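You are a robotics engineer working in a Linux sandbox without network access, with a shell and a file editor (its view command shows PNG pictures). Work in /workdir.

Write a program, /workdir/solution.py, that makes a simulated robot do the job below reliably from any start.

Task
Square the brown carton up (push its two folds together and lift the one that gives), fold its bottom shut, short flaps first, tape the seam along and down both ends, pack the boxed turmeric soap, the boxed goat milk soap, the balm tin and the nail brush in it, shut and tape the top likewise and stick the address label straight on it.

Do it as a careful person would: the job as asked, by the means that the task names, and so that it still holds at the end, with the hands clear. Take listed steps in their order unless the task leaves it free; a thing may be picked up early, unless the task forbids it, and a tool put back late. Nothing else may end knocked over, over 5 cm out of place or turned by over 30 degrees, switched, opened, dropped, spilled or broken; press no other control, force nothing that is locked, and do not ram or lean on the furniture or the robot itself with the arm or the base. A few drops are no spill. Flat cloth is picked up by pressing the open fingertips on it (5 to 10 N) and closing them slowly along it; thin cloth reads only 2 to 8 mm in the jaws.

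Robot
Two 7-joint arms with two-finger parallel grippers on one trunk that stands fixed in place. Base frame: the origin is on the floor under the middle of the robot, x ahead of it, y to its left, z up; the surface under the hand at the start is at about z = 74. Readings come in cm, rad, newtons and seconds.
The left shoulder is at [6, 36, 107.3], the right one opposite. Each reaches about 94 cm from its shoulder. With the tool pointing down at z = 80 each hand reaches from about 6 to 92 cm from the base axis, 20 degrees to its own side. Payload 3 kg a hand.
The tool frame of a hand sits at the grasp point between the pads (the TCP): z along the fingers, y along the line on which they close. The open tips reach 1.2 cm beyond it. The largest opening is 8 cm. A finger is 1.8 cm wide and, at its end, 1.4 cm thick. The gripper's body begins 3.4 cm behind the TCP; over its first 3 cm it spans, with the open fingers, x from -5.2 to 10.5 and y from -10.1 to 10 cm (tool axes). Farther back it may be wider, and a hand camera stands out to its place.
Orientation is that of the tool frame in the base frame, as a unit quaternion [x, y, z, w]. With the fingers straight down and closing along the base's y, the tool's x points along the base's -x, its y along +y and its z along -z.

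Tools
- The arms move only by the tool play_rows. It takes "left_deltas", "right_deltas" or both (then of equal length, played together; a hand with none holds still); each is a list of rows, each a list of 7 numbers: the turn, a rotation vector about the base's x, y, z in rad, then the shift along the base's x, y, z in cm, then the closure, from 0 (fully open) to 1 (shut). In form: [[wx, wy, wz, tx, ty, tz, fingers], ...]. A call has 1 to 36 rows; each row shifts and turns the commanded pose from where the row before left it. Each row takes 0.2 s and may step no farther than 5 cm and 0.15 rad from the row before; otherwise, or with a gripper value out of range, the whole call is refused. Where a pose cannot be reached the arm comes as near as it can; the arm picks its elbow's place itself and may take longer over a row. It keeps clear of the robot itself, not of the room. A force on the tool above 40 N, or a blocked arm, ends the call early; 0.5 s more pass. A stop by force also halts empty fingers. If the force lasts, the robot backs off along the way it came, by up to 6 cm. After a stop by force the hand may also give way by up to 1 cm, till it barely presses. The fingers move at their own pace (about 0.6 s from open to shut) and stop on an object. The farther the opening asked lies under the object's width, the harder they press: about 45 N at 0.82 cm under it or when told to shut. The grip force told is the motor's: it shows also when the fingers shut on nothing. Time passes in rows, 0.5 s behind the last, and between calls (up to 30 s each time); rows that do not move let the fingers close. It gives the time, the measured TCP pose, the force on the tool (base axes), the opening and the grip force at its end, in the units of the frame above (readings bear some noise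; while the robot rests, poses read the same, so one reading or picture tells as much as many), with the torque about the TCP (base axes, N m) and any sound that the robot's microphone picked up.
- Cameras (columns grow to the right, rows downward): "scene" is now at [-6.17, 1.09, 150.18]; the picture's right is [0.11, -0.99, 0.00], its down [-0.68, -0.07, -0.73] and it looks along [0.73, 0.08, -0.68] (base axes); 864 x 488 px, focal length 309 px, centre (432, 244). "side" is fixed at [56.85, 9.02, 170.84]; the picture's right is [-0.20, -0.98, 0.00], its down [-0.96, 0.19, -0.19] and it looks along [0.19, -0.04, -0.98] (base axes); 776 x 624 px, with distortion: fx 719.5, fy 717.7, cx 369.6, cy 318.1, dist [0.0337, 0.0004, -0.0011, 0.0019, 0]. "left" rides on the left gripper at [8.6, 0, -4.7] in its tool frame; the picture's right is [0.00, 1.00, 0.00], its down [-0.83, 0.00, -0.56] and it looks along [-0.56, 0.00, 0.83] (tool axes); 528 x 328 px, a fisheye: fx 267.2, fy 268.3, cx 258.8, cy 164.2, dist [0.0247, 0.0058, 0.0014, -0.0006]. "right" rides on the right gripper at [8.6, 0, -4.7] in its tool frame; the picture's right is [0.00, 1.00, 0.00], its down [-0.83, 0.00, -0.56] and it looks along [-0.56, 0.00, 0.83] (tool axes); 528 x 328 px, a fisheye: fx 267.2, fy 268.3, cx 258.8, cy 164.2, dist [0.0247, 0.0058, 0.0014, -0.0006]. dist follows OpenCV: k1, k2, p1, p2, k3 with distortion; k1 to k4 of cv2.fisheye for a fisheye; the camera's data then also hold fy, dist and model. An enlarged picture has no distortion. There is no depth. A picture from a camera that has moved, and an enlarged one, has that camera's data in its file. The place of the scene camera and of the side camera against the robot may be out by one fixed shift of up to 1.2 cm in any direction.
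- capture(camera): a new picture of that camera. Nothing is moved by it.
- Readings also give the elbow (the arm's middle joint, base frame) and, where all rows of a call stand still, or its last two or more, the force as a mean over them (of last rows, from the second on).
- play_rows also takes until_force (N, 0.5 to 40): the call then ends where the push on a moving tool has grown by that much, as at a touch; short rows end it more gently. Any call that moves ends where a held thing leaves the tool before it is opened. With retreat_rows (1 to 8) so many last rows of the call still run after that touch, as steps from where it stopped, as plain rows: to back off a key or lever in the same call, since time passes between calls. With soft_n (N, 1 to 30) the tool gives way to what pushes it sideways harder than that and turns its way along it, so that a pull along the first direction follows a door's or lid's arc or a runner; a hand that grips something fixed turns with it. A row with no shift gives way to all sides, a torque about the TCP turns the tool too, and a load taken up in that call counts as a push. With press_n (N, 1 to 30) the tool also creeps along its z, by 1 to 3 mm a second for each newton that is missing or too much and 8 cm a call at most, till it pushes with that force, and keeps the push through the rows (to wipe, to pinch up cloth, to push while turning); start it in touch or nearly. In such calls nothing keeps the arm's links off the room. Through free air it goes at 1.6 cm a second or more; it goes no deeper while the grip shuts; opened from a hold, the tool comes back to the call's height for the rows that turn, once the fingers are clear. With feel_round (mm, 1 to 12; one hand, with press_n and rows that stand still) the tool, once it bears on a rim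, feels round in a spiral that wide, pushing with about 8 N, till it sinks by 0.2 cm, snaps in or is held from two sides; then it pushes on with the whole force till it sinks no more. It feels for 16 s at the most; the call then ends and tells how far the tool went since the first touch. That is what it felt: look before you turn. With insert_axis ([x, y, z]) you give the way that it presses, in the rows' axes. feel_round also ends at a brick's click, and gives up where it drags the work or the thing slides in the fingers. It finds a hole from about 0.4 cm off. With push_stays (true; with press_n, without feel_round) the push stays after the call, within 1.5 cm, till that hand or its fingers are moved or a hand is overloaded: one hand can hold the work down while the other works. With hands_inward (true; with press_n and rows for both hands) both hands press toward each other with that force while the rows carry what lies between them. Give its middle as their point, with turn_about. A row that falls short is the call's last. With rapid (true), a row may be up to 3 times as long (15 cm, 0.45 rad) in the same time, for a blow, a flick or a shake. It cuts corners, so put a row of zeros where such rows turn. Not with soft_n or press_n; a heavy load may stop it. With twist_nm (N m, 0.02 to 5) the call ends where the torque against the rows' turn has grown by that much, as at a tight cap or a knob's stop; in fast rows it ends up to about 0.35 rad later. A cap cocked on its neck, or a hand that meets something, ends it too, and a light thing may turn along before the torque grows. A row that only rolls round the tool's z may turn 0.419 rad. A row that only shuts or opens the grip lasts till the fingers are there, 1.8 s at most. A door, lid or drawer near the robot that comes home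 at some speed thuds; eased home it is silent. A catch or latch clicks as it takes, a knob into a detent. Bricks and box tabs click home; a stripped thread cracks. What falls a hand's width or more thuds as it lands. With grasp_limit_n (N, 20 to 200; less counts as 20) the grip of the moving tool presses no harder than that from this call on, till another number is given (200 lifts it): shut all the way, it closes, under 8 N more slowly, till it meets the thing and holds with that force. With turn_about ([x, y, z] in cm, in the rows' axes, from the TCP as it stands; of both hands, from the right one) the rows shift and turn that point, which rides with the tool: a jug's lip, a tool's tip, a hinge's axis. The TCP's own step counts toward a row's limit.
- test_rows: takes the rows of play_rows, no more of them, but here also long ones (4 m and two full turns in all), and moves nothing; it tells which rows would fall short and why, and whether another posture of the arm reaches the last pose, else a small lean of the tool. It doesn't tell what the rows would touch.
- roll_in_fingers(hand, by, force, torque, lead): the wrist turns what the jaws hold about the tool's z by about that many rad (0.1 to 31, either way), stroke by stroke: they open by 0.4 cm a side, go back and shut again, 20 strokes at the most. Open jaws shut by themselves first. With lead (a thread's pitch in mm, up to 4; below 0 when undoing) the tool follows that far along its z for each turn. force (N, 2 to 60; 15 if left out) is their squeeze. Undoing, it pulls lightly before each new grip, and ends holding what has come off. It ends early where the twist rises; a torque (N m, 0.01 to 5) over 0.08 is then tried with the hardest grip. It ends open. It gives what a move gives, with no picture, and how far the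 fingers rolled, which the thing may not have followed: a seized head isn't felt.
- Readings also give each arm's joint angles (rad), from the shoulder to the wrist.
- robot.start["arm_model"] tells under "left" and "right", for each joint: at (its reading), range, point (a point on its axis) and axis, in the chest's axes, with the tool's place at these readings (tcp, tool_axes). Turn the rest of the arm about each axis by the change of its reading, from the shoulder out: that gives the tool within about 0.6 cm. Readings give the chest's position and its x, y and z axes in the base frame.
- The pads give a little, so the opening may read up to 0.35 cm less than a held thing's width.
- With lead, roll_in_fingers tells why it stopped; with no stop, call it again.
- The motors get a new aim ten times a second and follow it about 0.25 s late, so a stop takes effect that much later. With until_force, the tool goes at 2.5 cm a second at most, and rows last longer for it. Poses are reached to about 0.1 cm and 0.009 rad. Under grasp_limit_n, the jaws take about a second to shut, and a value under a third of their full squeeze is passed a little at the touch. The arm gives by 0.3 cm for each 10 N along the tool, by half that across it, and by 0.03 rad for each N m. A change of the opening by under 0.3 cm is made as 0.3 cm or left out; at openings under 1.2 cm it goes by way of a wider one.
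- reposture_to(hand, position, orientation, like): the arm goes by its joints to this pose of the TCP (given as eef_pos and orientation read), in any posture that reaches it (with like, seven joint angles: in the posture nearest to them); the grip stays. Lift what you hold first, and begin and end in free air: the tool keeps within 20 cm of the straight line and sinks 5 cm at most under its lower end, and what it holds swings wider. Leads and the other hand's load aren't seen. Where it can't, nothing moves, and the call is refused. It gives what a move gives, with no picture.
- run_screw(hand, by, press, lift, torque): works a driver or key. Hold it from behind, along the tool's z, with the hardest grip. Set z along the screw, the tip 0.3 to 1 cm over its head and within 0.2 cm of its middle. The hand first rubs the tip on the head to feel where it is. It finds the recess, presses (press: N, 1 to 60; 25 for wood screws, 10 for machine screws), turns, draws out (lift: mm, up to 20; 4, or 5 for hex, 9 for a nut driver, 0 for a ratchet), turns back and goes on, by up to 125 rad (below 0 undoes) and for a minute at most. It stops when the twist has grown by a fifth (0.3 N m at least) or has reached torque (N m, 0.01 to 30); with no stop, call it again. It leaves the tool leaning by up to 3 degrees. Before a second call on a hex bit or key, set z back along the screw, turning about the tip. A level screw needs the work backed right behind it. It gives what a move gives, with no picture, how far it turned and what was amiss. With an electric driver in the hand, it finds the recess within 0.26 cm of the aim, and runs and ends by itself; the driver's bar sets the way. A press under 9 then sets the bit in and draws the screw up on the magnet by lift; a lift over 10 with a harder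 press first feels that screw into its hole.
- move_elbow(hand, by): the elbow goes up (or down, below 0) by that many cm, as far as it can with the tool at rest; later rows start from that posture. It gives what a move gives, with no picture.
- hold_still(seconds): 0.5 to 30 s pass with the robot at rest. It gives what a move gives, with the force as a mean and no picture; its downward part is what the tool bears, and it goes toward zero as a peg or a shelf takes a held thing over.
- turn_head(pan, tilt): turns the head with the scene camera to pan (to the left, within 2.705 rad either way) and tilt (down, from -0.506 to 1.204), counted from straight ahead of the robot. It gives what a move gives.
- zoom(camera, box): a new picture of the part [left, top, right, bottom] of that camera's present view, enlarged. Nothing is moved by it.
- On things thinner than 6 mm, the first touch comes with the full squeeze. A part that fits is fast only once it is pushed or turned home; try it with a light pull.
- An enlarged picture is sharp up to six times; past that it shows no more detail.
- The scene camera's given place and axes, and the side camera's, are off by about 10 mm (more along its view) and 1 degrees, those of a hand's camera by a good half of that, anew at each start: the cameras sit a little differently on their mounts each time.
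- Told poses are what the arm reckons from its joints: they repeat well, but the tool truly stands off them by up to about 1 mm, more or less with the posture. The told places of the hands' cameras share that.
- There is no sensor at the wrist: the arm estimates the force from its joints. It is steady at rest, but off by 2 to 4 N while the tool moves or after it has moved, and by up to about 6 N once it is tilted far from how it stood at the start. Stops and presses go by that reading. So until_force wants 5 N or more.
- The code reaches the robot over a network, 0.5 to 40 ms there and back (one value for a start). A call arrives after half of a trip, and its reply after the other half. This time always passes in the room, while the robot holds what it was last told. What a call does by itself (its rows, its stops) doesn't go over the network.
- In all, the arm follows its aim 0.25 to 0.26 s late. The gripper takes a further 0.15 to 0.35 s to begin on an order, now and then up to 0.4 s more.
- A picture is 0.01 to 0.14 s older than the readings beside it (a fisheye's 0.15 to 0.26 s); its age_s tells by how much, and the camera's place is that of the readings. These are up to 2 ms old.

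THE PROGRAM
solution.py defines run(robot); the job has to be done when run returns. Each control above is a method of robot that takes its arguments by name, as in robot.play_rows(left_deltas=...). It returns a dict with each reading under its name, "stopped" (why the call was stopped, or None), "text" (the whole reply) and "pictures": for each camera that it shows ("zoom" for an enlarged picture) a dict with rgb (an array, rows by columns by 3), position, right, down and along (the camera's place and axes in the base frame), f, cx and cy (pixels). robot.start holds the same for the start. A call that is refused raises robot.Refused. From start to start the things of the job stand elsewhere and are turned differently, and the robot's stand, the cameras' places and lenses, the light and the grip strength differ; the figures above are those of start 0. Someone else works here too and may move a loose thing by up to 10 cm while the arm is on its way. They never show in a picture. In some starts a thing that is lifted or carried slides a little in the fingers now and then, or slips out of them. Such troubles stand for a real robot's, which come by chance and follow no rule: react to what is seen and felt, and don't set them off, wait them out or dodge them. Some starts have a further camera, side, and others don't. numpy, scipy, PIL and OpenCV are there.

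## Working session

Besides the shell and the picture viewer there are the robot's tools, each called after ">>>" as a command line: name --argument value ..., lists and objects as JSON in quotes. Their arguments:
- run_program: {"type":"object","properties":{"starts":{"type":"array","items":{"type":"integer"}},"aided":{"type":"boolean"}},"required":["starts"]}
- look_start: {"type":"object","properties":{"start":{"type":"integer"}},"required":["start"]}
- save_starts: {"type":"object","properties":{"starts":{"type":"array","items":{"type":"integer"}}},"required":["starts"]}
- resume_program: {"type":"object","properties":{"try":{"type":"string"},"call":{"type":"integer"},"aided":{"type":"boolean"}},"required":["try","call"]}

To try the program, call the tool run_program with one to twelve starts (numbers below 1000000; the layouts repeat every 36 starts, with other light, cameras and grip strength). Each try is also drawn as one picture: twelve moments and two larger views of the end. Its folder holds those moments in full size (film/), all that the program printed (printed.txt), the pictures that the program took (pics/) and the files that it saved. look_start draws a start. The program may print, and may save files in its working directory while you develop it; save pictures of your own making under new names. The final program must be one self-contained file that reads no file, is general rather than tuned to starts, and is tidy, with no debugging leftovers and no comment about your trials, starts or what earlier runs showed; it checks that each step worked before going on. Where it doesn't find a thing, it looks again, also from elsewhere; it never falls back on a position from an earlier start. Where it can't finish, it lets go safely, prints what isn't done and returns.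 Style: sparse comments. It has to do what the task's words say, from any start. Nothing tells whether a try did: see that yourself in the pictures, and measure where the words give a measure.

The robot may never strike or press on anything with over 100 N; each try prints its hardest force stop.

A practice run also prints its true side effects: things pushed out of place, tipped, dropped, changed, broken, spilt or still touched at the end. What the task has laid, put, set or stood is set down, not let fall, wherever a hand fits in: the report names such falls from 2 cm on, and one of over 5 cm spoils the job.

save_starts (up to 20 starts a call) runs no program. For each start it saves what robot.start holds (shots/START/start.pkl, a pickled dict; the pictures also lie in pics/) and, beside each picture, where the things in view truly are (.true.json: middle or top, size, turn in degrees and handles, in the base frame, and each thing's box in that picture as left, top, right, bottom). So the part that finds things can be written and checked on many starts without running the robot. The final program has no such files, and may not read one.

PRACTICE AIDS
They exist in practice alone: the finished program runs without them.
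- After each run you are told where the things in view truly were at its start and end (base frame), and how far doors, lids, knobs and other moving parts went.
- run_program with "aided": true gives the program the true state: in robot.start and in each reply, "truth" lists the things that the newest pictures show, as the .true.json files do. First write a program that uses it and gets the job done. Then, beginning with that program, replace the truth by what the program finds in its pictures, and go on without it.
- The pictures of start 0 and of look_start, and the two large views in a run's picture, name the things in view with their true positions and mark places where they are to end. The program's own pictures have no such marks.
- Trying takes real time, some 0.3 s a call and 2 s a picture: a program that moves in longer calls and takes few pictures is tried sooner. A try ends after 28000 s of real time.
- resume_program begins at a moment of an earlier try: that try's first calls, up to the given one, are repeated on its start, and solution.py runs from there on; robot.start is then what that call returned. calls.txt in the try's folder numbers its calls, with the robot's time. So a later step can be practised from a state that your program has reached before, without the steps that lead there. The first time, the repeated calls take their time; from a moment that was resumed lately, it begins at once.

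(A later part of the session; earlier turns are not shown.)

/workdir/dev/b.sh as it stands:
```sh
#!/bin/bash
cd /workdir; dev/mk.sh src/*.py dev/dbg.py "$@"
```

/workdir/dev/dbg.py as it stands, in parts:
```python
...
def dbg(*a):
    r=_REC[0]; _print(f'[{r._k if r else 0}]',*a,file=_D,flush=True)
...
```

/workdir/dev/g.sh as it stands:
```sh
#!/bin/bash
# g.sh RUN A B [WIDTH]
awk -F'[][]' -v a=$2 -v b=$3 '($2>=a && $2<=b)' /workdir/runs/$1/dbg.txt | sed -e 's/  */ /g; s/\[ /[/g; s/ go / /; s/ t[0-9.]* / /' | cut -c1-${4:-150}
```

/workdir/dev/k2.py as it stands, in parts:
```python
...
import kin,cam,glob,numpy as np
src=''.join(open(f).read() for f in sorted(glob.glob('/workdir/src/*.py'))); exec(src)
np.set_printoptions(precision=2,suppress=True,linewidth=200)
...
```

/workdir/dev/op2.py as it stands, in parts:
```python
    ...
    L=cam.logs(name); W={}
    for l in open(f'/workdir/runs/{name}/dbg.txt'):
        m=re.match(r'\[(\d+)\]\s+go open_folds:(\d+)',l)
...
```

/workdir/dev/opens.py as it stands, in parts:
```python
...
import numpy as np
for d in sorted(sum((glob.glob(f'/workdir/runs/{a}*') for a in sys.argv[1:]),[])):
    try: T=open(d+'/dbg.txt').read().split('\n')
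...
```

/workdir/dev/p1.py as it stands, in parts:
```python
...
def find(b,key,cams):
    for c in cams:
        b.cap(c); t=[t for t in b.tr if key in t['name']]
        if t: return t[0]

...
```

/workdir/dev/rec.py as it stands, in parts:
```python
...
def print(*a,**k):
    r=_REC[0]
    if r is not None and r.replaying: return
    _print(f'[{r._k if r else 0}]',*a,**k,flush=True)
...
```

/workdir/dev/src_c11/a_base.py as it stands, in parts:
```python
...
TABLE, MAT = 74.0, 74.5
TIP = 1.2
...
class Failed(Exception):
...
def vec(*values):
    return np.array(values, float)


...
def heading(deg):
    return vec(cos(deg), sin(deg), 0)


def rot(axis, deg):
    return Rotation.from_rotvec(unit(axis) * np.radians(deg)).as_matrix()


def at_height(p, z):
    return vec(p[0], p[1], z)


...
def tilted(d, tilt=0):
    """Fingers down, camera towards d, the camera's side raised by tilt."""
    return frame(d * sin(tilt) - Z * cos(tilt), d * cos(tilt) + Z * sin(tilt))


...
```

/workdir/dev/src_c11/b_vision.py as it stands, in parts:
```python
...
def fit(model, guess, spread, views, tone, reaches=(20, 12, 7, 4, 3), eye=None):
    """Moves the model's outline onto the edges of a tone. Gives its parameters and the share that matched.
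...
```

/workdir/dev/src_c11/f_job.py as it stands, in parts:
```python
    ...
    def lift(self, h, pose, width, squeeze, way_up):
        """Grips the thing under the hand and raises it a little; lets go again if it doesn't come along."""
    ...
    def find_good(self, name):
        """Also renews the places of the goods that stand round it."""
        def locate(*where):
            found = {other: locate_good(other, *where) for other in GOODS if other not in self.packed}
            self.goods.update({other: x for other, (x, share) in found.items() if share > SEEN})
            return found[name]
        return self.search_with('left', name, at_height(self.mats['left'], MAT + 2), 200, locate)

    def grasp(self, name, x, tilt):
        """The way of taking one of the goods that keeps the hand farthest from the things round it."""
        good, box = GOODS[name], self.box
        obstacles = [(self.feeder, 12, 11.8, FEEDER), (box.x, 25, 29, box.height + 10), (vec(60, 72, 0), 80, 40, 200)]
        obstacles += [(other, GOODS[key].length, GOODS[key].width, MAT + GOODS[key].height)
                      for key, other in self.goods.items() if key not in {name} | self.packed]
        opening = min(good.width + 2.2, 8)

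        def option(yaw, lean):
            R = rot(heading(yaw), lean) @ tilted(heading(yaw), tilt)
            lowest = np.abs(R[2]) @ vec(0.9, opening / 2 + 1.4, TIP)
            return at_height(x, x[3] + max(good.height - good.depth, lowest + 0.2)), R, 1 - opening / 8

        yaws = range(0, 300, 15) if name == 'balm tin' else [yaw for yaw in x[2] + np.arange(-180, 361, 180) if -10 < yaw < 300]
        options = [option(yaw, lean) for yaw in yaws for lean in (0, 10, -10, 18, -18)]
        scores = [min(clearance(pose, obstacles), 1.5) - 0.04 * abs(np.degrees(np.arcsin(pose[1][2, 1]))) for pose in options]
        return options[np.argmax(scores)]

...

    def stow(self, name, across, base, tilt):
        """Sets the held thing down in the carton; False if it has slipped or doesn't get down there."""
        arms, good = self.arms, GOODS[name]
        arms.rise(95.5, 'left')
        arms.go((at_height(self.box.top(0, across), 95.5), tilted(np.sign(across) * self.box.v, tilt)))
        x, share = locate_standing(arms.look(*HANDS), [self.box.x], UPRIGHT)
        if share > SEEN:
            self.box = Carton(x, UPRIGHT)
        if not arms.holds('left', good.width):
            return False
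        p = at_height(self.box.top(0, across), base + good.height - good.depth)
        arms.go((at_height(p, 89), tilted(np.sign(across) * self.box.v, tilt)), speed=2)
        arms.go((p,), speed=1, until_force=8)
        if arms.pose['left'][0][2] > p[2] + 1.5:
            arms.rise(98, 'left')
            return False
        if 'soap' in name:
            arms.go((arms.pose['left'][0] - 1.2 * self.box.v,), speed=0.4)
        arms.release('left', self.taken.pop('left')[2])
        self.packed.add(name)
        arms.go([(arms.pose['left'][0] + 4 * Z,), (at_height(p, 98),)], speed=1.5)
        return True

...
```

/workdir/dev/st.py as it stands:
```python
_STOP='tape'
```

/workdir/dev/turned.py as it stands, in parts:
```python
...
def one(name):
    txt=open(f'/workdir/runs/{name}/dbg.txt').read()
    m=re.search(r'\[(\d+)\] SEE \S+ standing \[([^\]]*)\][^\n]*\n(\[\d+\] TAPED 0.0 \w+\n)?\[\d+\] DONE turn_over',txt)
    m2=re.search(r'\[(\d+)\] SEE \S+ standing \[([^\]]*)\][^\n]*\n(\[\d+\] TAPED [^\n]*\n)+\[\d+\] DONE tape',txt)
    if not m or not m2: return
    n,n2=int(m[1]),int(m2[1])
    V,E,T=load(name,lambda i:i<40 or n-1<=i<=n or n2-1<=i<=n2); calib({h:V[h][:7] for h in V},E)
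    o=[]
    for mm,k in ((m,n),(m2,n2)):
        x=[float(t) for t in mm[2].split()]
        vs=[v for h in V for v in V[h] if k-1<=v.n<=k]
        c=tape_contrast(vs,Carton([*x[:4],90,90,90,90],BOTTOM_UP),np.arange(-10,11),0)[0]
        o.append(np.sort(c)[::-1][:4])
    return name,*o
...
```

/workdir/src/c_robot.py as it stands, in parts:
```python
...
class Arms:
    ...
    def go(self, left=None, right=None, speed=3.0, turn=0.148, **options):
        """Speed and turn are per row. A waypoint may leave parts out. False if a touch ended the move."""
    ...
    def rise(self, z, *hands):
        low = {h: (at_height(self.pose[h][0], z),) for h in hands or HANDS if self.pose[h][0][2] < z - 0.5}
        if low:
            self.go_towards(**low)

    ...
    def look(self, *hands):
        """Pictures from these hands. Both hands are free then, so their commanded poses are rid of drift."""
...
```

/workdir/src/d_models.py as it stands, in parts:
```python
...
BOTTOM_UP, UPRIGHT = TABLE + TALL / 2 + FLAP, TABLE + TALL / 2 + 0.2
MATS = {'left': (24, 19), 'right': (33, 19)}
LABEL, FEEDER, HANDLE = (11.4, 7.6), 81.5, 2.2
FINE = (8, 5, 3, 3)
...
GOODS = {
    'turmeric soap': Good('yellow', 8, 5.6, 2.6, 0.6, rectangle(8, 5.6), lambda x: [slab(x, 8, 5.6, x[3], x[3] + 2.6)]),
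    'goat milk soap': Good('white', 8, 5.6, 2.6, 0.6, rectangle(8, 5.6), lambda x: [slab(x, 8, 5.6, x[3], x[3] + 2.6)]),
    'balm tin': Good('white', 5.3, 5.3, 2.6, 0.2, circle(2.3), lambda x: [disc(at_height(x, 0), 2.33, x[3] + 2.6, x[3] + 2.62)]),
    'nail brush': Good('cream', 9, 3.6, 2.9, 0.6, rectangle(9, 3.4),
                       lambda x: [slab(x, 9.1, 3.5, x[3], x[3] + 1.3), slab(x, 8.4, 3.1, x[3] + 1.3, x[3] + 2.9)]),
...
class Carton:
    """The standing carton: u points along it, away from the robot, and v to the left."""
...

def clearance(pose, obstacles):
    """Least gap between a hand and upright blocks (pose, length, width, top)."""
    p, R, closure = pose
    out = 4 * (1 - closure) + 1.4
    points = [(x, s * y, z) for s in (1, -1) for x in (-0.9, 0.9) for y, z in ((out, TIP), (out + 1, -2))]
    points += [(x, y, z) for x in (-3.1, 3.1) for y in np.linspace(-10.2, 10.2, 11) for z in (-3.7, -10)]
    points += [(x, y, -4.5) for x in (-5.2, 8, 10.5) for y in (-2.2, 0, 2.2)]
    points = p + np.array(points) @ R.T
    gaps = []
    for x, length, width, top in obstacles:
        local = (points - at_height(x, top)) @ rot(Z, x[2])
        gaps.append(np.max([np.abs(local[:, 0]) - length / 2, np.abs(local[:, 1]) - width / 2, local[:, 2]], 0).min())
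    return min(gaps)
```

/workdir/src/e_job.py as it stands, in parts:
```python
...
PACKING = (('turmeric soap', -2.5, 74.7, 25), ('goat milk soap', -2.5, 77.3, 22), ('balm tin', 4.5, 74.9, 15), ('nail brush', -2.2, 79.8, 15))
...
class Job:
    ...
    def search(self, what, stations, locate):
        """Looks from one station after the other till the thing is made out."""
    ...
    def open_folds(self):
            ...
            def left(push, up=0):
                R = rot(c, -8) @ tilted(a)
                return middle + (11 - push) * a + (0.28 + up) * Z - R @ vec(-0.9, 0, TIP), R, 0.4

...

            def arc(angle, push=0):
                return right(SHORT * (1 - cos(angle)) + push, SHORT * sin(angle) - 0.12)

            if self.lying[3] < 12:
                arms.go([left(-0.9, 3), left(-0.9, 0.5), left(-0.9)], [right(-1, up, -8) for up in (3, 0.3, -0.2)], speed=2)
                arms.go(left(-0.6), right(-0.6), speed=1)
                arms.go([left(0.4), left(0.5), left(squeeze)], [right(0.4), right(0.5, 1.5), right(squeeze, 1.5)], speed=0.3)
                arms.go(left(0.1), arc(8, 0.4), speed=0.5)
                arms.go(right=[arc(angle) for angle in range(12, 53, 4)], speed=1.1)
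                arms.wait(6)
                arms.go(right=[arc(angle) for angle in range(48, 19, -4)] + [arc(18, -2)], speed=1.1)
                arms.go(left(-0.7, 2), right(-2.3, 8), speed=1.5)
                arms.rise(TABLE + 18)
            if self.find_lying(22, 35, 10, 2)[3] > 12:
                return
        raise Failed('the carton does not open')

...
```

```bash
cd /workdir; python3 - <<'EOF'
def sub(f,a,b):
    s=open(f).read(); assert s.count(a)==1,(f,a); open(f,'w').write(s.replace(a,b))
s=open('src/d_models.py').read()
i=s.index('def clearance(')
s=s[:i]+'''def hand_points(p, R, closure):
    out = 4 * (1 - closure) + 1.4
    points = [(x, s * y, z) for s in (1, -1) for x in (-0.9, 0.9) for y, z in ((out, TIP), (out + 1, -2))]
    points += [(x, y, z) for x in (-3.1, 3.1) for y in np.linspace(-10.2, 10.2, 11) for z in (-3.7, -10)]
    points += [(x, y, -4.5) for x in (-5.2, 8, 10.5) for y in (-2.2, 0, 2.2)]
    return p + np.array(points) @ R.T


def clearance(points, obstacles):
    """Least gap between points and upright blocks (pose, length, width, top)."""
    gaps = []
    for x, length, width, top in obstacles:
        local = (points - at_height(x, top)) @ rot(Z, x[2])
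        gaps.append(np.max([np.abs(local[:, 0]) - length / 2, np.abs(local[:, 1]) - width / 2, local[:, 2]], 0).min())
    return min(gaps)
'''
open('src/d_models.py','w').write(s)
s=open('src/f_job.py').read()
i=s.index('    def grasp('); j=s.index('    def stow(')
s=s[:i]+'''    def round_about(self, name):
        """What stands round one of the goods: the label feeder, the carton, the wall and the other goods."""
        blocks = [(self.feeder, 12, 11.8, FEEDER), (self.box.x, 25, 29, self.box.height + 10), (vec(60, 72, 0), 80, 40, 200)]
        return blocks + [(x, GOODS[other].length, GOODS[other].width, MAT + GOODS[other].height)
                         for other, x in self.goods.items() if other not in {name} | self.packed]

    def grasp(self, name, x, tilt):
        """The way of taking one of the goods that leaves the hand most room, and that room."""
        good, obstacles = GOODS[name], self.round_about(name)
        opening = min(good.width + 2.2, 8)

        def option(yaw, lean):
            R = rot(heading(yaw), lean) @ tilted(heading(yaw), tilt)
            lowest = np.abs(R[2]) @ vec(0.9, opening / 2 + 1.4, TIP)
            pose = at_height(x, x[3] + max(good.height - good.depth, lowest + 0.2)), R, 1 - opening / 8
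            room = min(clearance(hand_points(*pose), obstacles), 1.5)
            return room - 0.04 * abs(lean), pose, room

        yaws = range(0, 300, 15) if name == 'balm tin' else [yaw for yaw in x[2] + np.arange(-180, 361, 180) if -10 < yaw < 300]
        return max((option(yaw, lean) for yaw in yaws for lean in (0, 10, -10)), key=lambda result: result[0])[1:]

    def drag_clear(self, name, x, tilt):
        """Draws one of the goods by its top to a place on the mat where the fingers fit round it."""
        arms, good, mat = self.arms, GOODS[name], self.mats['left']
        rim = at_height(x, MAT) + good.shape[:, :2] @ rot(Z, -x[2])[:2]

        def worth(shift):
            overhang = np.abs((at_height(x, 0) + shift - at_height(mat, 0)) @ rot(Z, mat[2]))[:2] + 2.5 - np.divide(MATS['left'], 2)
            overlap = -clearance(np.vstack([rim + shift / 2, rim + shift]), self.round_about(name))
            room = self.grasp(name, x + np.r_[shift[:2], 0, 0], tilt)[1]
            return room - 0.15 * np.linalg.norm(shift) - 2 * max(*overhang, overlap, 0)

        shift = max((far * heading(way) for far in (2, 3.5, 5, 7) for way in range(0, 360, 30)), key=worth)
        _, R, _ = self.grasp(name, x + np.r_[shift[:2], 0, 0], tilt)[0]
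        p = at_height(x, x[3] + good.height + np.abs(R[2]) @ vec(0.9, 1.4, TIP))
        arms.go([(p + 13 * Z, R, 1), (p + Z,)])
        arms.go([(p - 0.4 * Z,), (p - 0.4 * Z + shift,), (p + Z + shift,)], speed=0.4)

    def take_good(self, name, tilt):
        arms, good = self.arms, GOODS[name]
        for _ in range(6):
            x = self.find_good(name)
            (p, R, closure), room = self.grasp(name, x, tilt)
            if room < 0.1:
                self.drag_clear(name, x, tilt)
            else:
                arms.go([(p + 14 * Z, R, closure), (p + 7 * Z,)])
                seen, share = fit(good.solids, x, (0.6, 0.6, 5, 0.2), arms.look('left'), good.tone, FINE)
                still_there = share > 0.4 and np.linalg.norm(seen[:2] - x[:2]) < 1
                if still_there and self.lift('left', (p, R, closure), good.width, 20, [(p + 4 * Z,)]):
                    return
            arms.rise(TABLE + 20, 'left')
        raise Failed(f'the {name} cannot be taken')

'''+s[j:]
open('src/f_job.py','w').write(s)
EOF
cat > dev/room.py <<'EOF'
import sys,glob,re,time
for f in sorted(glob.glob('/workdir/src/*.py')): exec(compile(open(f).read(),f,'exec'))
np.set_printoptions(precision=2,suppress=True,linewidth=200)
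for d in sorted(sum((glob.glob(f'/workdir/runs/{a}*') for a in sys.argv[1:]),[])):
    try: T=open(d+'/dbg.txt').read()
    except: continue
    i=T.find('DONE spread_flaps')
    if i<0: continue
    num=lambda s: np.array(s.split(),float)
    box=num(re.findall(r'standing \[([^\]]*)\]',T[:i])[-1]); lab=re.search(r'label \[([^\]]*)\]',T[i:])
    G=re.findall(r'good \[([^\]]*)\]',T[i:])[:4]
    if not lab or len(G)<4: continue
    label=num(lab[1]); j=Job.__new__(Job); j.box=Carton(box,UPRIGHT); j.feeder=label[:3]+np.r_[2.6*heading(label[2])[:2],0]
    j.goods={k:num(g) for k,g in zip(GOODS,G)}; j.packed=set(); o=[]
    for name,_,_,tilt in PACKING:
        (p,R,c),room=j.grasp(name,j.goods[name],tilt); j.packed.add(name)
        o.append(f"{room:.2f}/{np.degrees(np.arcsin(R[2,1])):.0f}")
    print(d[-12:],*o)
EOF
python3 dev/room.py 073 077 085 086 | awk '{printf "%s%s",$0,(NR%3?"  |  ":"\n")}'
```

```text
Traceback (most recent call last):
  File "/workdir/dev/room.py", line 2, in <module>
    for f in sorted(glob.glob('/workdir/src/*.py')): exec(compile(open(f).read(),f,'exec'))
                                                          ~~~~~~~^^^^^^^^^^^^^^^^^^^^^^^^^
  File "/workdir/src/f_job.py", line 4
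    def lift(self, h, pose, width, squeeze, way_up):
IndentationError: unexpected indent
```

```bash
cd /workdir; sed -i "2s/.*/exec(''.join(open(f).read() for f in sorted(glob.glob('\/workdir\/src\/*.py'))))/" dev/room.py; python3 dev/room.py 073 077 085 086 | awk '{printf "%s%s",$0,(NR%3?"  |  ":"\n")}'
```

```text
/073_start51 1.00/-0 1.46/0 1.50/0 1.50/0  |  /073_start52 1.31/10 1.43/0 1.50/0 1.50/0  |  /073_start53 1.45/10 1.50/0 1.50/0 1.28/-0
/073_start54 1.50/10 1.50/-0 1.50/0 1.41/-10  |  /073_start55 1.00/0 1.50/0 1.50/-0 1.50/-0  |  /073_start56 1.50/10 1.50/0 1.50/0 1.50/0
/073_start58 1.50/10 1.50/0 1.50/0 1.50/-0  |  /073_start59 1.26/0 1.50/-0 1.50/-0 1.42/0  |  /073_start60 1.01/0 1.49/0 1.50/0 1.50/0
/073_start61 1.31/-0 1.37/0 1.50/-0 1.50/0  |  /073_start76 1.20/0 1.43/0 1.50/0 1.50/0  |  /073_start81 1.28/0 1.50/0 1.50/0 1.50/0
077_start112 1.12/0 1.46/0 1.50/0 1.50/0  |  077_start120 1.21/0 1.45/0 1.50/0 1.50/0  |  /077_start63 1.50/10 1.47/0 1.50/0 1.50/0
/077_start64 1.24/0 1.50/0 1.50/0 1.50/0  |  /077_start65 1.09/0 1.39/0 1.50/0 1.50/0  |  /077_start67 1.43/10 1.50/0 1.50/0 1.50/0
/077_start68 1.11/0 1.47/-0 1.50/0 1.34/-10  |  /077_start69 1.26/0 1.50/0 1.50/0 1.50/-0  |  /077_start70 1.08/0 1.50/-0 1.50/0 1.32/-10
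/077_start71 1.08/0 1.50/0 1.50/-0 1.31/-10  |  /077_start73 1.26/0 1.48/0 1.50/-0 1.50/0  |  085_start121 1.50/10 1.46/0 1.50/0 1.50/0
085_start122 1.50/10 1.50/-0 1.50/0 1.50/0  |  085_start123 0.90/-0 1.50/0 1.50/0 1.50/0  |  085_start124 1.35/10 1.50/0 1.50/0 1.50/0
085_start125 1.50/10 1.50/0 1.50/0 1.33/-0  |  085_start126 1.13/0 1.50/0 1.50/0 1.50/-10  |  085_start127 1.24/-0 1.50/0 1.50/-0 1.50/-0
085_start128 1.10/0 1.42/0 1.50/0 1.50/0  |  085_start129 1.12/0 1.47/-0 1.50/-0 1.50/0  |  /085_start52 1.07/0 1.49/0 1.50/0 1.50/0
/085_start69 0.96/-0 1.50/0 1.50/0 1.50/-0  |  086_start130 1.37/10 1.50/0 1.50/0 1.50/0  |  086_start131 0.79/-0 1.49/0 1.50/-0 1.44/0
086_start132 1.50/10 1.50/0 1.50/0 1.50/0  |  086_start133 1.28/0 1.50/0 1.50/-0 1.50/-0  |  086_start134 1.50/10 1.43/0 1.50/0 1.50/0
086_start135 1.11/-0 1.44/-0 1.50/0 1.50/0  |  086_start136 1.11/0 1.40/0 1.50/0 1.50/0  |  086_start137 0.90/0 1.41/-0 1.50/0 1.50/-0
086_start138 1.24/0 1.47/-0 1.50/-0 1.50/0  |  086_start139 1.50/10 1.50/0 1.50/0 1.50/0  |  086_start140 1.14/0 1.50/0 1.50/0 1.30/-10
/086_start56 1.50/10 1.50/0 1.50/0 1.50/0  |  
```

```bash
cd /workdir; sed -i 's/return room - 0.04 \* abs(lean), pose, room/return room - 0.07 * abs(lean), pose, room/' src/f_job.py; cat dev/mk.sh; cat dev/stop.py; sed -n 1,60p dev/rec.py; sed -n '314,318p' runs/086_start137/calls.txt | cut -c1-80
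```

```text
#!/bin/bash
# usage: mk.sh files... [@try call]
cd /workdir; F=(); LOG=None; N=0
while [ $# -gt 0 ]; do case $1 in @*) LOG="'/workdir/runs/${1:1}/log.pkl'"; N=$2; shift;; *) F+=($1);; esac; shift; done
cat "${F[@]}" dev/rec.py > solution.py; echo "run=_wrap(run,$LOG,$N)" >> solution.py; python3 -m py_compile solution.py; rm -rf __pycache__
_at=Job.attempt
class _End(BaseException): pass
def _at2(self,step):
    _at(self,step)
    if step.__name__==_STOP and not _REC[0].replaying: raise _End
Job.attempt=_at2
_run=run
def run(robot):
    try: _run(robot)
    except _End: pass
import pickle as _pk, os as _os
class _Rec:
    """dev only: logs replies; on a resume, replays the logged ones first"""
    def __init__(s,robot,log=None,n=0):
        s._r=robot; s.Refused=robot.Refused; s._old=[]; s._n=n; s._k=0; s._f=open('log.pkl','wb'); s.start=robot.start; s._warned=False
        if log:
            f=open(log,'rb')
            while True:
                try: s._old.append(_pk.load(f))
                except EOFError: break
            s.start=s._old.pop(0)
        _pk.dump(s.start,s._f)
    @property
    def replaying(s): return s._k<s._n
    def __getattr__(s,name):
        def call(**kw):
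            if s._k<s._n:
                nm,okw,r=s._old.pop(0)
                assert nm==name,('replay differs',s._k+1,nm,name)
                if not s._warned and not _same(okw,kw): _print('!! replay args differ at call',s._k+1,name); s._warned=True
            else:
                try: r=getattr(s._r,name)(**kw)
                except s.Refused as e: r=('refused',str(e))
            s._k+=1
            if name=='capture' and '_SEEN' in globals(): _SEEN.append(r.get('truth') or [])
            _pk.dump((name,kw,r),s._f); s._f.flush()
            if isinstance(r,tuple): raise s.Refused(r[1])
            return r
        return call
def _same(a,b):
    if set(a)!=set(b): return False
    for k in a:
        try:
            if np.shape(a[k])!=np.shape(b[k]) or not np.allclose(a[k],b[k],atol=2e-2): return False
        except TypeError:
            if a[k]!=b[k]: return False
    return True
_print=print
_REC=[None]
def print(*a,**k):
    r=_REC[0]
    if r is not None and r.replaying: return
    _print(f'[{r._k if r else 0}]',*a,**k,flush=True)
def _wrap(fn,log,n):
    def run(robot):
        _REC[0]=_Rec(robot,log,n); fn(_REC[0])
    return run
314 502.4 s play_rows
315 503.4 s hold_still
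316 503.4 s capture
317 505.1 s play_rows
318 506.6 s play_rows
```

```bash
cd /workdir; echo "_STOP='pack'" > dev/st.py; dev/b.sh dev/st.py dev/stop.py @086_start137 316; tail -1 solution.py
```

```text
run=_wrap(run,'/workdir/runs/086_start137/log.pkl',316)
```

>>> resume_program --try "086_start137" --call 316 --aided true

```text
start 137: the program ran to its end; ended at 702 s after 129 calls; force stops 0; side effects: none; picture: runs/087_start137/film.png
truly, at the start (base frame, cm): brown carton middle [68.3, 1.2, 74.2], turned -102.0 degrees; boxed turmeric soap middle [61.5, 25.9, 75.8], turned -102.0 degrees; brown carton inside top [64.2, 2.1, 81.9], turned -102.0 degrees; boxed goat milk soap middle [64.6, 37.5, 75.8], turned -98.0 degrees; balm tin middle [71.1, 22.8, 75.8], turned -105.0 degrees; nail brush middle [74.5, 34.3, 75.9], turned -111.0 degrees; address label middle [88.3, 25.1, 81.5], turned -97.0 degrees; brown carton back wall middle [65.1, -13.4, 75.1], turned to 178.0 degrees (shut 90.0, open 0.0); brown carton back bottom flap middle [56.7, -11.6, 75.1], turned to 0.0 degrees (shut 90.0, open 0.0); brown carton back top flap middle [73.6, -15.3, 75.1], turned to 0.0 degrees (shut 90.0, open 0.0); brown carton right bottom flap middle [56.3, -15.1, 74.4], turned to -0.0 degrees (shut 90.0, open 0.0); goods mat middle [68.1, 30.3, 74.2], turned -105.0 degrees; brown carton left wall middle [69.0, 4.6, 74.8], turned to 2.0 degrees (shut 90.0, open 0.0); brown carton front bottom flap middle [59.9, 3.0, 74.2], turned to 0.0 degrees (shut 90.0, open 0.0); brown carton front top flap middle [76.7, -0.6, 74.2], turned to 0.0 degrees (shut 90.0, open 0.0); brown carton left bottom flap middle [61.0, 6.4, 74.8], turned to 0.0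 degrees (shut 90.0, open 0.0)
truly, at the end (base frame, cm): brown carton middle [67.3, 2.1, 79.0], turned -18.0 degrees; boxed turmeric soap middle [64.2, -7.9, 75.7], turned -108.0 degrees; brown carton inside top [65.0, -5.2, 74.8], turned -18.0 degrees; boxed goat milk soap middle [64.1, -8.6, 78.3], turned -108.0 degrees; balm tin middle [66.4, -1.2, 75.7], turned -33.0 degrees; nail brush middle [64.3, -7.4, 81.0], turned -108.0 degrees; address label middle [88.3, 25.1, 81.5], turned -97.0 degrees; brown carton front top flap middle [68.3, 5.1, 86.0], turned to -55.1 degrees (shut 90.0, open 0.0); brown carton back top flap middle [61.8, -15.5, 86.0], turned to -54.6 degrees (shut 90.0, open 0.0); brown carton left top flap middle [54.1, -1.7, 87.2], turned to -5.5 degrees (shut 90.0, open 0.0); brown carton right top flap middle [76.2, -8.8, 87.2], turned to -7.3 degrees (shut 90.0, open 0.0); brown carton back wall middle [62.8, -12.6, 79.0], turned to 91.1 degrees (shut 90.0, open 0.0); brown carton right wall middle [75.7, -8.7, 79.0], turned to 88.9 degrees (shut 90.0, open 0.0); brown carton left wall middle [54.4, -1.8, 79.0], turned to 88.9 degrees (shut 90.0, open 0.0); brown carton front bottom flap middle [66.1, -1.5, 74.2], turned to 90.4 degrees (shut 90.0, open 0.0); brown carton back bottom flap middle [64.0, -9.0, 74.2], turned to 90.3 degrees (shut 90.0, open 0.0)
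truly, parts that move: brown carton back wall turns from 90 (shut) to 0 (open) degrees: 178 at the start, 45 to 178 on the way, 91.1 at the end; brown carton back bottom flap turns from 90 (shut) to 0 (open) degrees: 0 at the start, -1.9 to 90.4 on the way, 90.3 at the end; brown carton back top flap turns from 90 (shut) to 0 (open) degrees: 0 at the start, -96 to 1.1 on the way, -54.6 at the end; brown carton right bottom flap turns from 90 (shut) to 0 (open) degrees: -0 at the start, -0.3 to 157.5 on the way, 90.7 at the end; brown carton left wall turns from 90 (shut) to 0 (open) degrees: 2 at the start, 2 to 135 on the way, 88.9 at the end; brown carton front bottom flap turns from 90 (shut) to 0 (open) degrees: 0 at the start, 0 to 90.5 on the way, 90.4 at the end; brown carton front top flap turns from 90 (shut) to 0 (open) degrees: 0 at the start, -96.8 to 1.7 on the way, -55.1 at the end; brown carton left bottom flap turns from 90 (shut) to 0 (open) degrees: 0 at the start, 0 to 157.6 on the way, 91.1 at the end
```

```bash
cd /workdir; cat runs/087_start137/printed.txt; dev/g.sh 087_start137 316 360 170 | grep -v "search_with\|find_good:.* l \[" | awk '!/SEE locate/ || !seen[$1]++' | cut -c1-170 | head -40
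```

```text
[316] SEE locate:1234 good [64.58 25.65 85.42 74.59] 0.99 | TRUE [64.6, 25.7, 75.8] yaw -95.0 tilt 0 
[317] drag_clear:1274 l [67.18 28.68 94.02] F[2 -2 -1] w0.0 e37
[318] drag_clear:1274 l [65.31 26.59 92.26] F[2 0 -1] w0.0 e36
[319] drag_clear:1274 l [64.61 25.63 82.66] F[0 -1 0] w0.0 e37
[320] drag_clear:1274 l [64.69 25.65 79.72] F[1 0 1] w0.0 e37
[321] drag_clear:1275 l [61.09 25.7 79.58] F[2 0 -2] w0.0 e37
[322] take_good:1290 l [61.07 25.72 94.02] F[0 -1 -2] w0.0 e36
[327] SEE locate:1234 good [63.37 25.59 84.33 74.59] 1.02 | TRUE [63.4, 25.7, 75.8] yaw -96.0 tilt 0 
[328] drag_clear:1274 l [67.6 29.47 94.5 ] F[0 0 0] w0.0 e37
[329] drag_clear:1274 l [66.16 28.16 93.55] F[0 -1 -1] w0.0 e36
[330] drag_clear:1274 l [64.78 26.77 92.63] F[1 0 1] w0.0 e35
[331] drag_clear:1274 l [63.39 25.59 91.72] F[0 2 1] w0.0 e34
[332] drag_clear:1274 l [63.37 25.56 79.65] F[0 1 2] w0.0 e34
[333] drag_clear:1275 l [60.35 27.28 79.71] F[0 0 1] w0.0 e35
[334] take_good:1290 l [60.33 27.31 93.99] F[1 0 1] w0.0 e35
[340] SEE locate:1234 good [61.61 26.58 83.77 74.57] 1.02 | TRUE [61.6, 26.6, 75.8] yaw -96.0 tilt 0 
[341] take_good:1285 l [66.14 29.16 93.61] F[3 0 0] w7.96 e37
[342] take_good:1285 l [63.56 27.75 91.97] F[1 -2 0] w7.96 e36
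[343] take_good:1285 l [61.68 26.68 85.96] F[0 -1 0] w7.96 e37
[344] take_good:1285 l [61.59 26.62 83.72] F[0 -2 1] w7.96 e37
[346] FIT take_good:1286 [61.6 26.63 83.74 74.55] 1.00
[347] lift:1070 l [61.7 26.61 76.56] F[2 -1 0] w7.96 e38
[348] lift:1072 l [61.66 26.61 76.55] F[2 -1 0] w5.6 e38
[349] lift:1075 l [61.69 26.65 80.52] F[1 -1 0] w5.6 e37
[350] stow:1296 l [61.62 26.59 92.44] F[1 -1 -3] w5.6 e37
[351] stow:1296 l [61.67 26.59 95.44] F[0 0 -2] w5.6 e36
[352] stow:1297 l [62.9 12.66 95.46] F[-1 -2 -1] w5.6 e33
[353] stow:1297 l [64.52 -4. 95.52] F[2 -1 -2] w5.6 e27
[354] stow:1297 l [64.72 -6.69 95.54] F[1 -1 -2] w5.6 e26
[357] SEE stow:1298 standing [65.4 -4.23 -17.71 89.14 -6.7 -6.07 -55.38 -55.56] 0.88 | TRUE mid [65.35 -4.25 79. ] front [67.5, 3.1, 79.0] yaw -18.0 tilt 90 th 88.9 kB90 
[358] stow:1304 l [64.58 -6.6 88.96] F[2 -1 0] w5.6 e26
[359] stow:1305 l [64.64 -6.63 76.67] F[1 0 -1] w5.6 e24
[360] stow:1310 l [64.34 -7.75 76.65] F[1 -1 0] w5.6 e24
```

```bash
cd /workdir; python3 - <<'EOF'
def sub(f,a,b):
    s=open(f).read(); assert s.count(a)==1,(f,a); open(f,'w').write(s.replace(a,b))
sub('src/f_job.py','''        arms.go([(p - 0.4 * Z,), (p - 0.4 * Z + shift,), (p + Z + shift,)], speed=0.4)
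''','''        arms.go([(p - 0.7 * Z,), (p - 0.7 * Z + shift,)], speed=0.4)
''')
EOF
cat > dev/stop2.py <<'EOF'
class _End(BaseException): pass
def _stow(self,*a): 
    raise _End
Job.stow=_stow
_run=run
def run(robot):
    try: _run(robot)
    except _End: pass
EOF
dev/b.sh dev/stop2.py @086_start137 316; tail -1 solution.py
```

```text
run=_wrap(run,'/workdir/runs/086_start137/log.pkl',316)
```

>>> resume_program --try "086_start137" --call 316 --aided true

```text
start 137: the program ran to its end; ended at 538 s after 20 calls; force stops 0; side effects: order turmeric is still touched; picture: runs/088_start137/film.png
truly, at the start (base frame, cm): brown carton middle [68.3, 1.2, 74.2], turned -102.0 degrees; boxed turmeric soap middle [61.5, 25.9, 75.8], turned -102.0 degrees; brown carton inside top [64.2, 2.1, 81.9], turned -102.0 degrees; boxed goat milk soap middle [64.6, 37.5, 75.8], turned -98.0 degrees; balm tin middle [71.1, 22.8, 75.8], turned -105.0 degrees; nail brush middle [74.5, 34.3, 75.9], turned -111.0 degrees; address label middle [88.3, 25.1, 81.5], turned -97.0 degrees; brown carton back wall middle [65.1, -13.4, 75.1], turned to 178.0 degrees (shut 90.0, open 0.0); brown carton back bottom flap middle [56.7, -11.6, 75.1], turned to 0.0 degrees (shut 90.0, open 0.0); brown carton back top flap middle [73.6, -15.3, 75.1], turned to 0.0 degrees (shut 90.0, open 0.0); brown carton right bottom flap middle [56.3, -15.1, 74.4], turned to -0.0 degrees (shut 90.0, open 0.0); goods mat middle [68.1, 30.3, 74.2], turned -105.0 degrees; brown carton left wall middle [69.0, 4.6, 74.8], turned to 2.0 degrees (shut 90.0, open 0.0); brown carton front bottom flap middle [59.9, 3.0, 74.2], turned to 0.0 degrees (shut 90.0, open 0.0); brown carton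 front top flap middle [76.7, -0.6, 74.2], turned to 0.0 degrees (shut 90.0, open 0.0); brown carton left bottom flap middle [61.0, 6.4, 74.8], turned to 0.0 degrees (shut 90.0, open 0.0)
truly, at the end (base frame, cm): brown carton middle [67.5, 3.1, 79.0], turned -18.0 degrees; boxed turmeric soap middle [61.7, 25.7, 79.8], turned -97.0 degrees; brown carton inside top [65.2, -4.2, 74.8], turned -18.0 degrees; boxed goat milk soap middle [64.6, 37.5, 75.8], turned -98.0 degrees; balm tin middle [71.1, 22.8, 75.8], turned -105.0 degrees; nail brush middle [74.5, 34.3, 75.9], turned -111.0 degrees; address label middle [88.3, 25.1, 81.5], turned -97.0 degrees; goods mat middle [68.1, 30.3, 74.2], turned -105.0 degrees; brown carton front top flap middle [68.5, 6.1, 86.0], turned to -55.1 degrees (shut 90.0, open 0.0); brown carton back top flap middle [62.2, -14.6, 86.0], turned to -54.6 degrees (shut 90.0, open 0.0); brown carton front bottom flap middle [66.4, -0.5, 74.2], turned to 90.4 degrees (shut 90.0, open 0.0); brown carton left wall middle [54.7, -0.9, 79.0], turned to 88.9 degrees (shut 90.0, open 0.0); brown carton left top flap middle [54.3, -0.8, 87.2], turned to -5.5 degrees (shut 90.0, open 0.0); brown carton left bottom flap middle [58.3, -2.0, 74.7], turned to 91.7 degrees (shut 90.0, open 0.0); brown carton back wall middle [63.1, -11.6, 79.0], turned to 91.1 degrees (shut 90.0, open 0.0); label feeder middle [90.9, 24.8, 77.7], turned -97.0 degrees
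truly, parts that move: brown carton back wall turns from 90 (shut) to 0 (open) degrees: 178 at the start, 91.1 to 178 on the way, 91.1 at the end; brown carton back bottom flap turns from 90 (shut) to 0 (open) degrees: 0 at the start, 0 to 90.3 on the way, 90.3 at the end; brown carton back top flap turns from 90 (shut) to 0 (open) degrees: 0 at the start, -54.6 to 0 on the way, -54.6 at the end; brown carton right bottom flap turns from 90 (shut) to 0 (open) degrees: -0 at the start, -0 to -0 on the way, -0 at the end; brown carton left wall turns from 90 (shut) to 0 (open) degrees: 2 at the start, 2 to 88.9 on the way, 88.9 at the end; brown carton front bottom flap turns from 90 (shut) to 0 (open) degrees: 0 at the start, 0 to 90.4 on the way, 90.4 at the end; brown carton front top flap turns from 90 (shut) to 0 (open) degrees: 0 at the start, -55.1 to 0 on the way, -55.1 at the end; brown carton left bottom flap turns from 90 (shut) to 0 (open) degrees: 0 at the start, 0 to 91.7 on the way, 91.7 at the end
```

```bash
cd /workdir; dev/g.sh 088_start137 316 360 170 | grep -v "search_with\|find_good:.* l \[" | awk '!/SEE locate/ || !seen[$1]++' | cut -c1-170 | head -40
```

```text
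[316] SEE locate:1234 good [64.58 25.65 85.42 74.59] 0.99 | TRUE [64.6, 25.7, 75.8] yaw -95.0 tilt 0 
[317] drag_clear:1274 l [67.18 28.7 94.03] F[1 -2 -1] w0.0 e37
[318] drag_clear:1274 l [65.39 26.59 92.3 ] F[1 0 0] w0.0 e36
[319] drag_clear:1274 l [64.65 25.68 82.61] F[1 -2 0] w0.0 e37
[320] drag_clear:1274 l [64.63 25.64 79.71] F[0 -1 2] w0.0 e37
[321] drag_clear:1275 l [61.43 25.65 78.6 ] F[5 -2 12] w0.0 e37
[322] take_good:1290 l [61.1 25.69 91.27] F[1 0 -2] w0.0 e36
[323] take_good:1290 l [61.11 25.68 94.01] F[-1 -1 1] w0.0 e36
[328] SEE locate:1234 good [61.67 25.59 83.28 74.57] 1.02 | TRUE [61.7, 25.6, 75.8] yaw -97.0 tilt 0 
[329] take_good:1285 l [66.17 28.72 93.57] F[2 -2 -1] w8.0 e37
[330] take_good:1285 l [62.97 26.49 91.38] F[2 0 0] w8.0 e36
[331] take_good:1285 l [61.68 25.54 83.57] F[0 -1 2] w8.0 e37
[333] FIT take_good:1286 [61.66 25.59 83.18 74.56] 1.00
[334] lift:1070 l [61.71 25.53 76.51] F[0 -2 0] w8.0 e37
[335] lift:1072 l [61.68 25.64 76.5 ] F[0 -2 0] w5.6 e37
[336] lift:1075 l [61.7 25.6 80.56] F[1 -1 0] w5.6 e37
```

```bash
cd /workdir; python3 - <<'EOF'
def sub(f,a,b):
    s=open(f).read(); assert s.count(a)==1,(f,a); open(f,'w').write(s.replace(a,b))
sub('src/e_job.py','''                arms.go(left(0.1), arc(8, 0.4), speed=0.5)
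                arms.go(right=[arc(angle) for angle in range(12, 53, 4)], speed=1.1)
''','''                arms.go(left(0.3), arc(8, 0.45), speed=0.5)
                arms.go(right=[arc(angle, (52 - angle) / 100) for angle in range(12, 53, 4)], speed=1.1)
''')
EOF
echo "_STOP='square'" > dev/st.py; dev/b.sh dev/st.py dev/stop.py; tail -1 solution.py
```

```text
run=_wrap(run,None,0)
```

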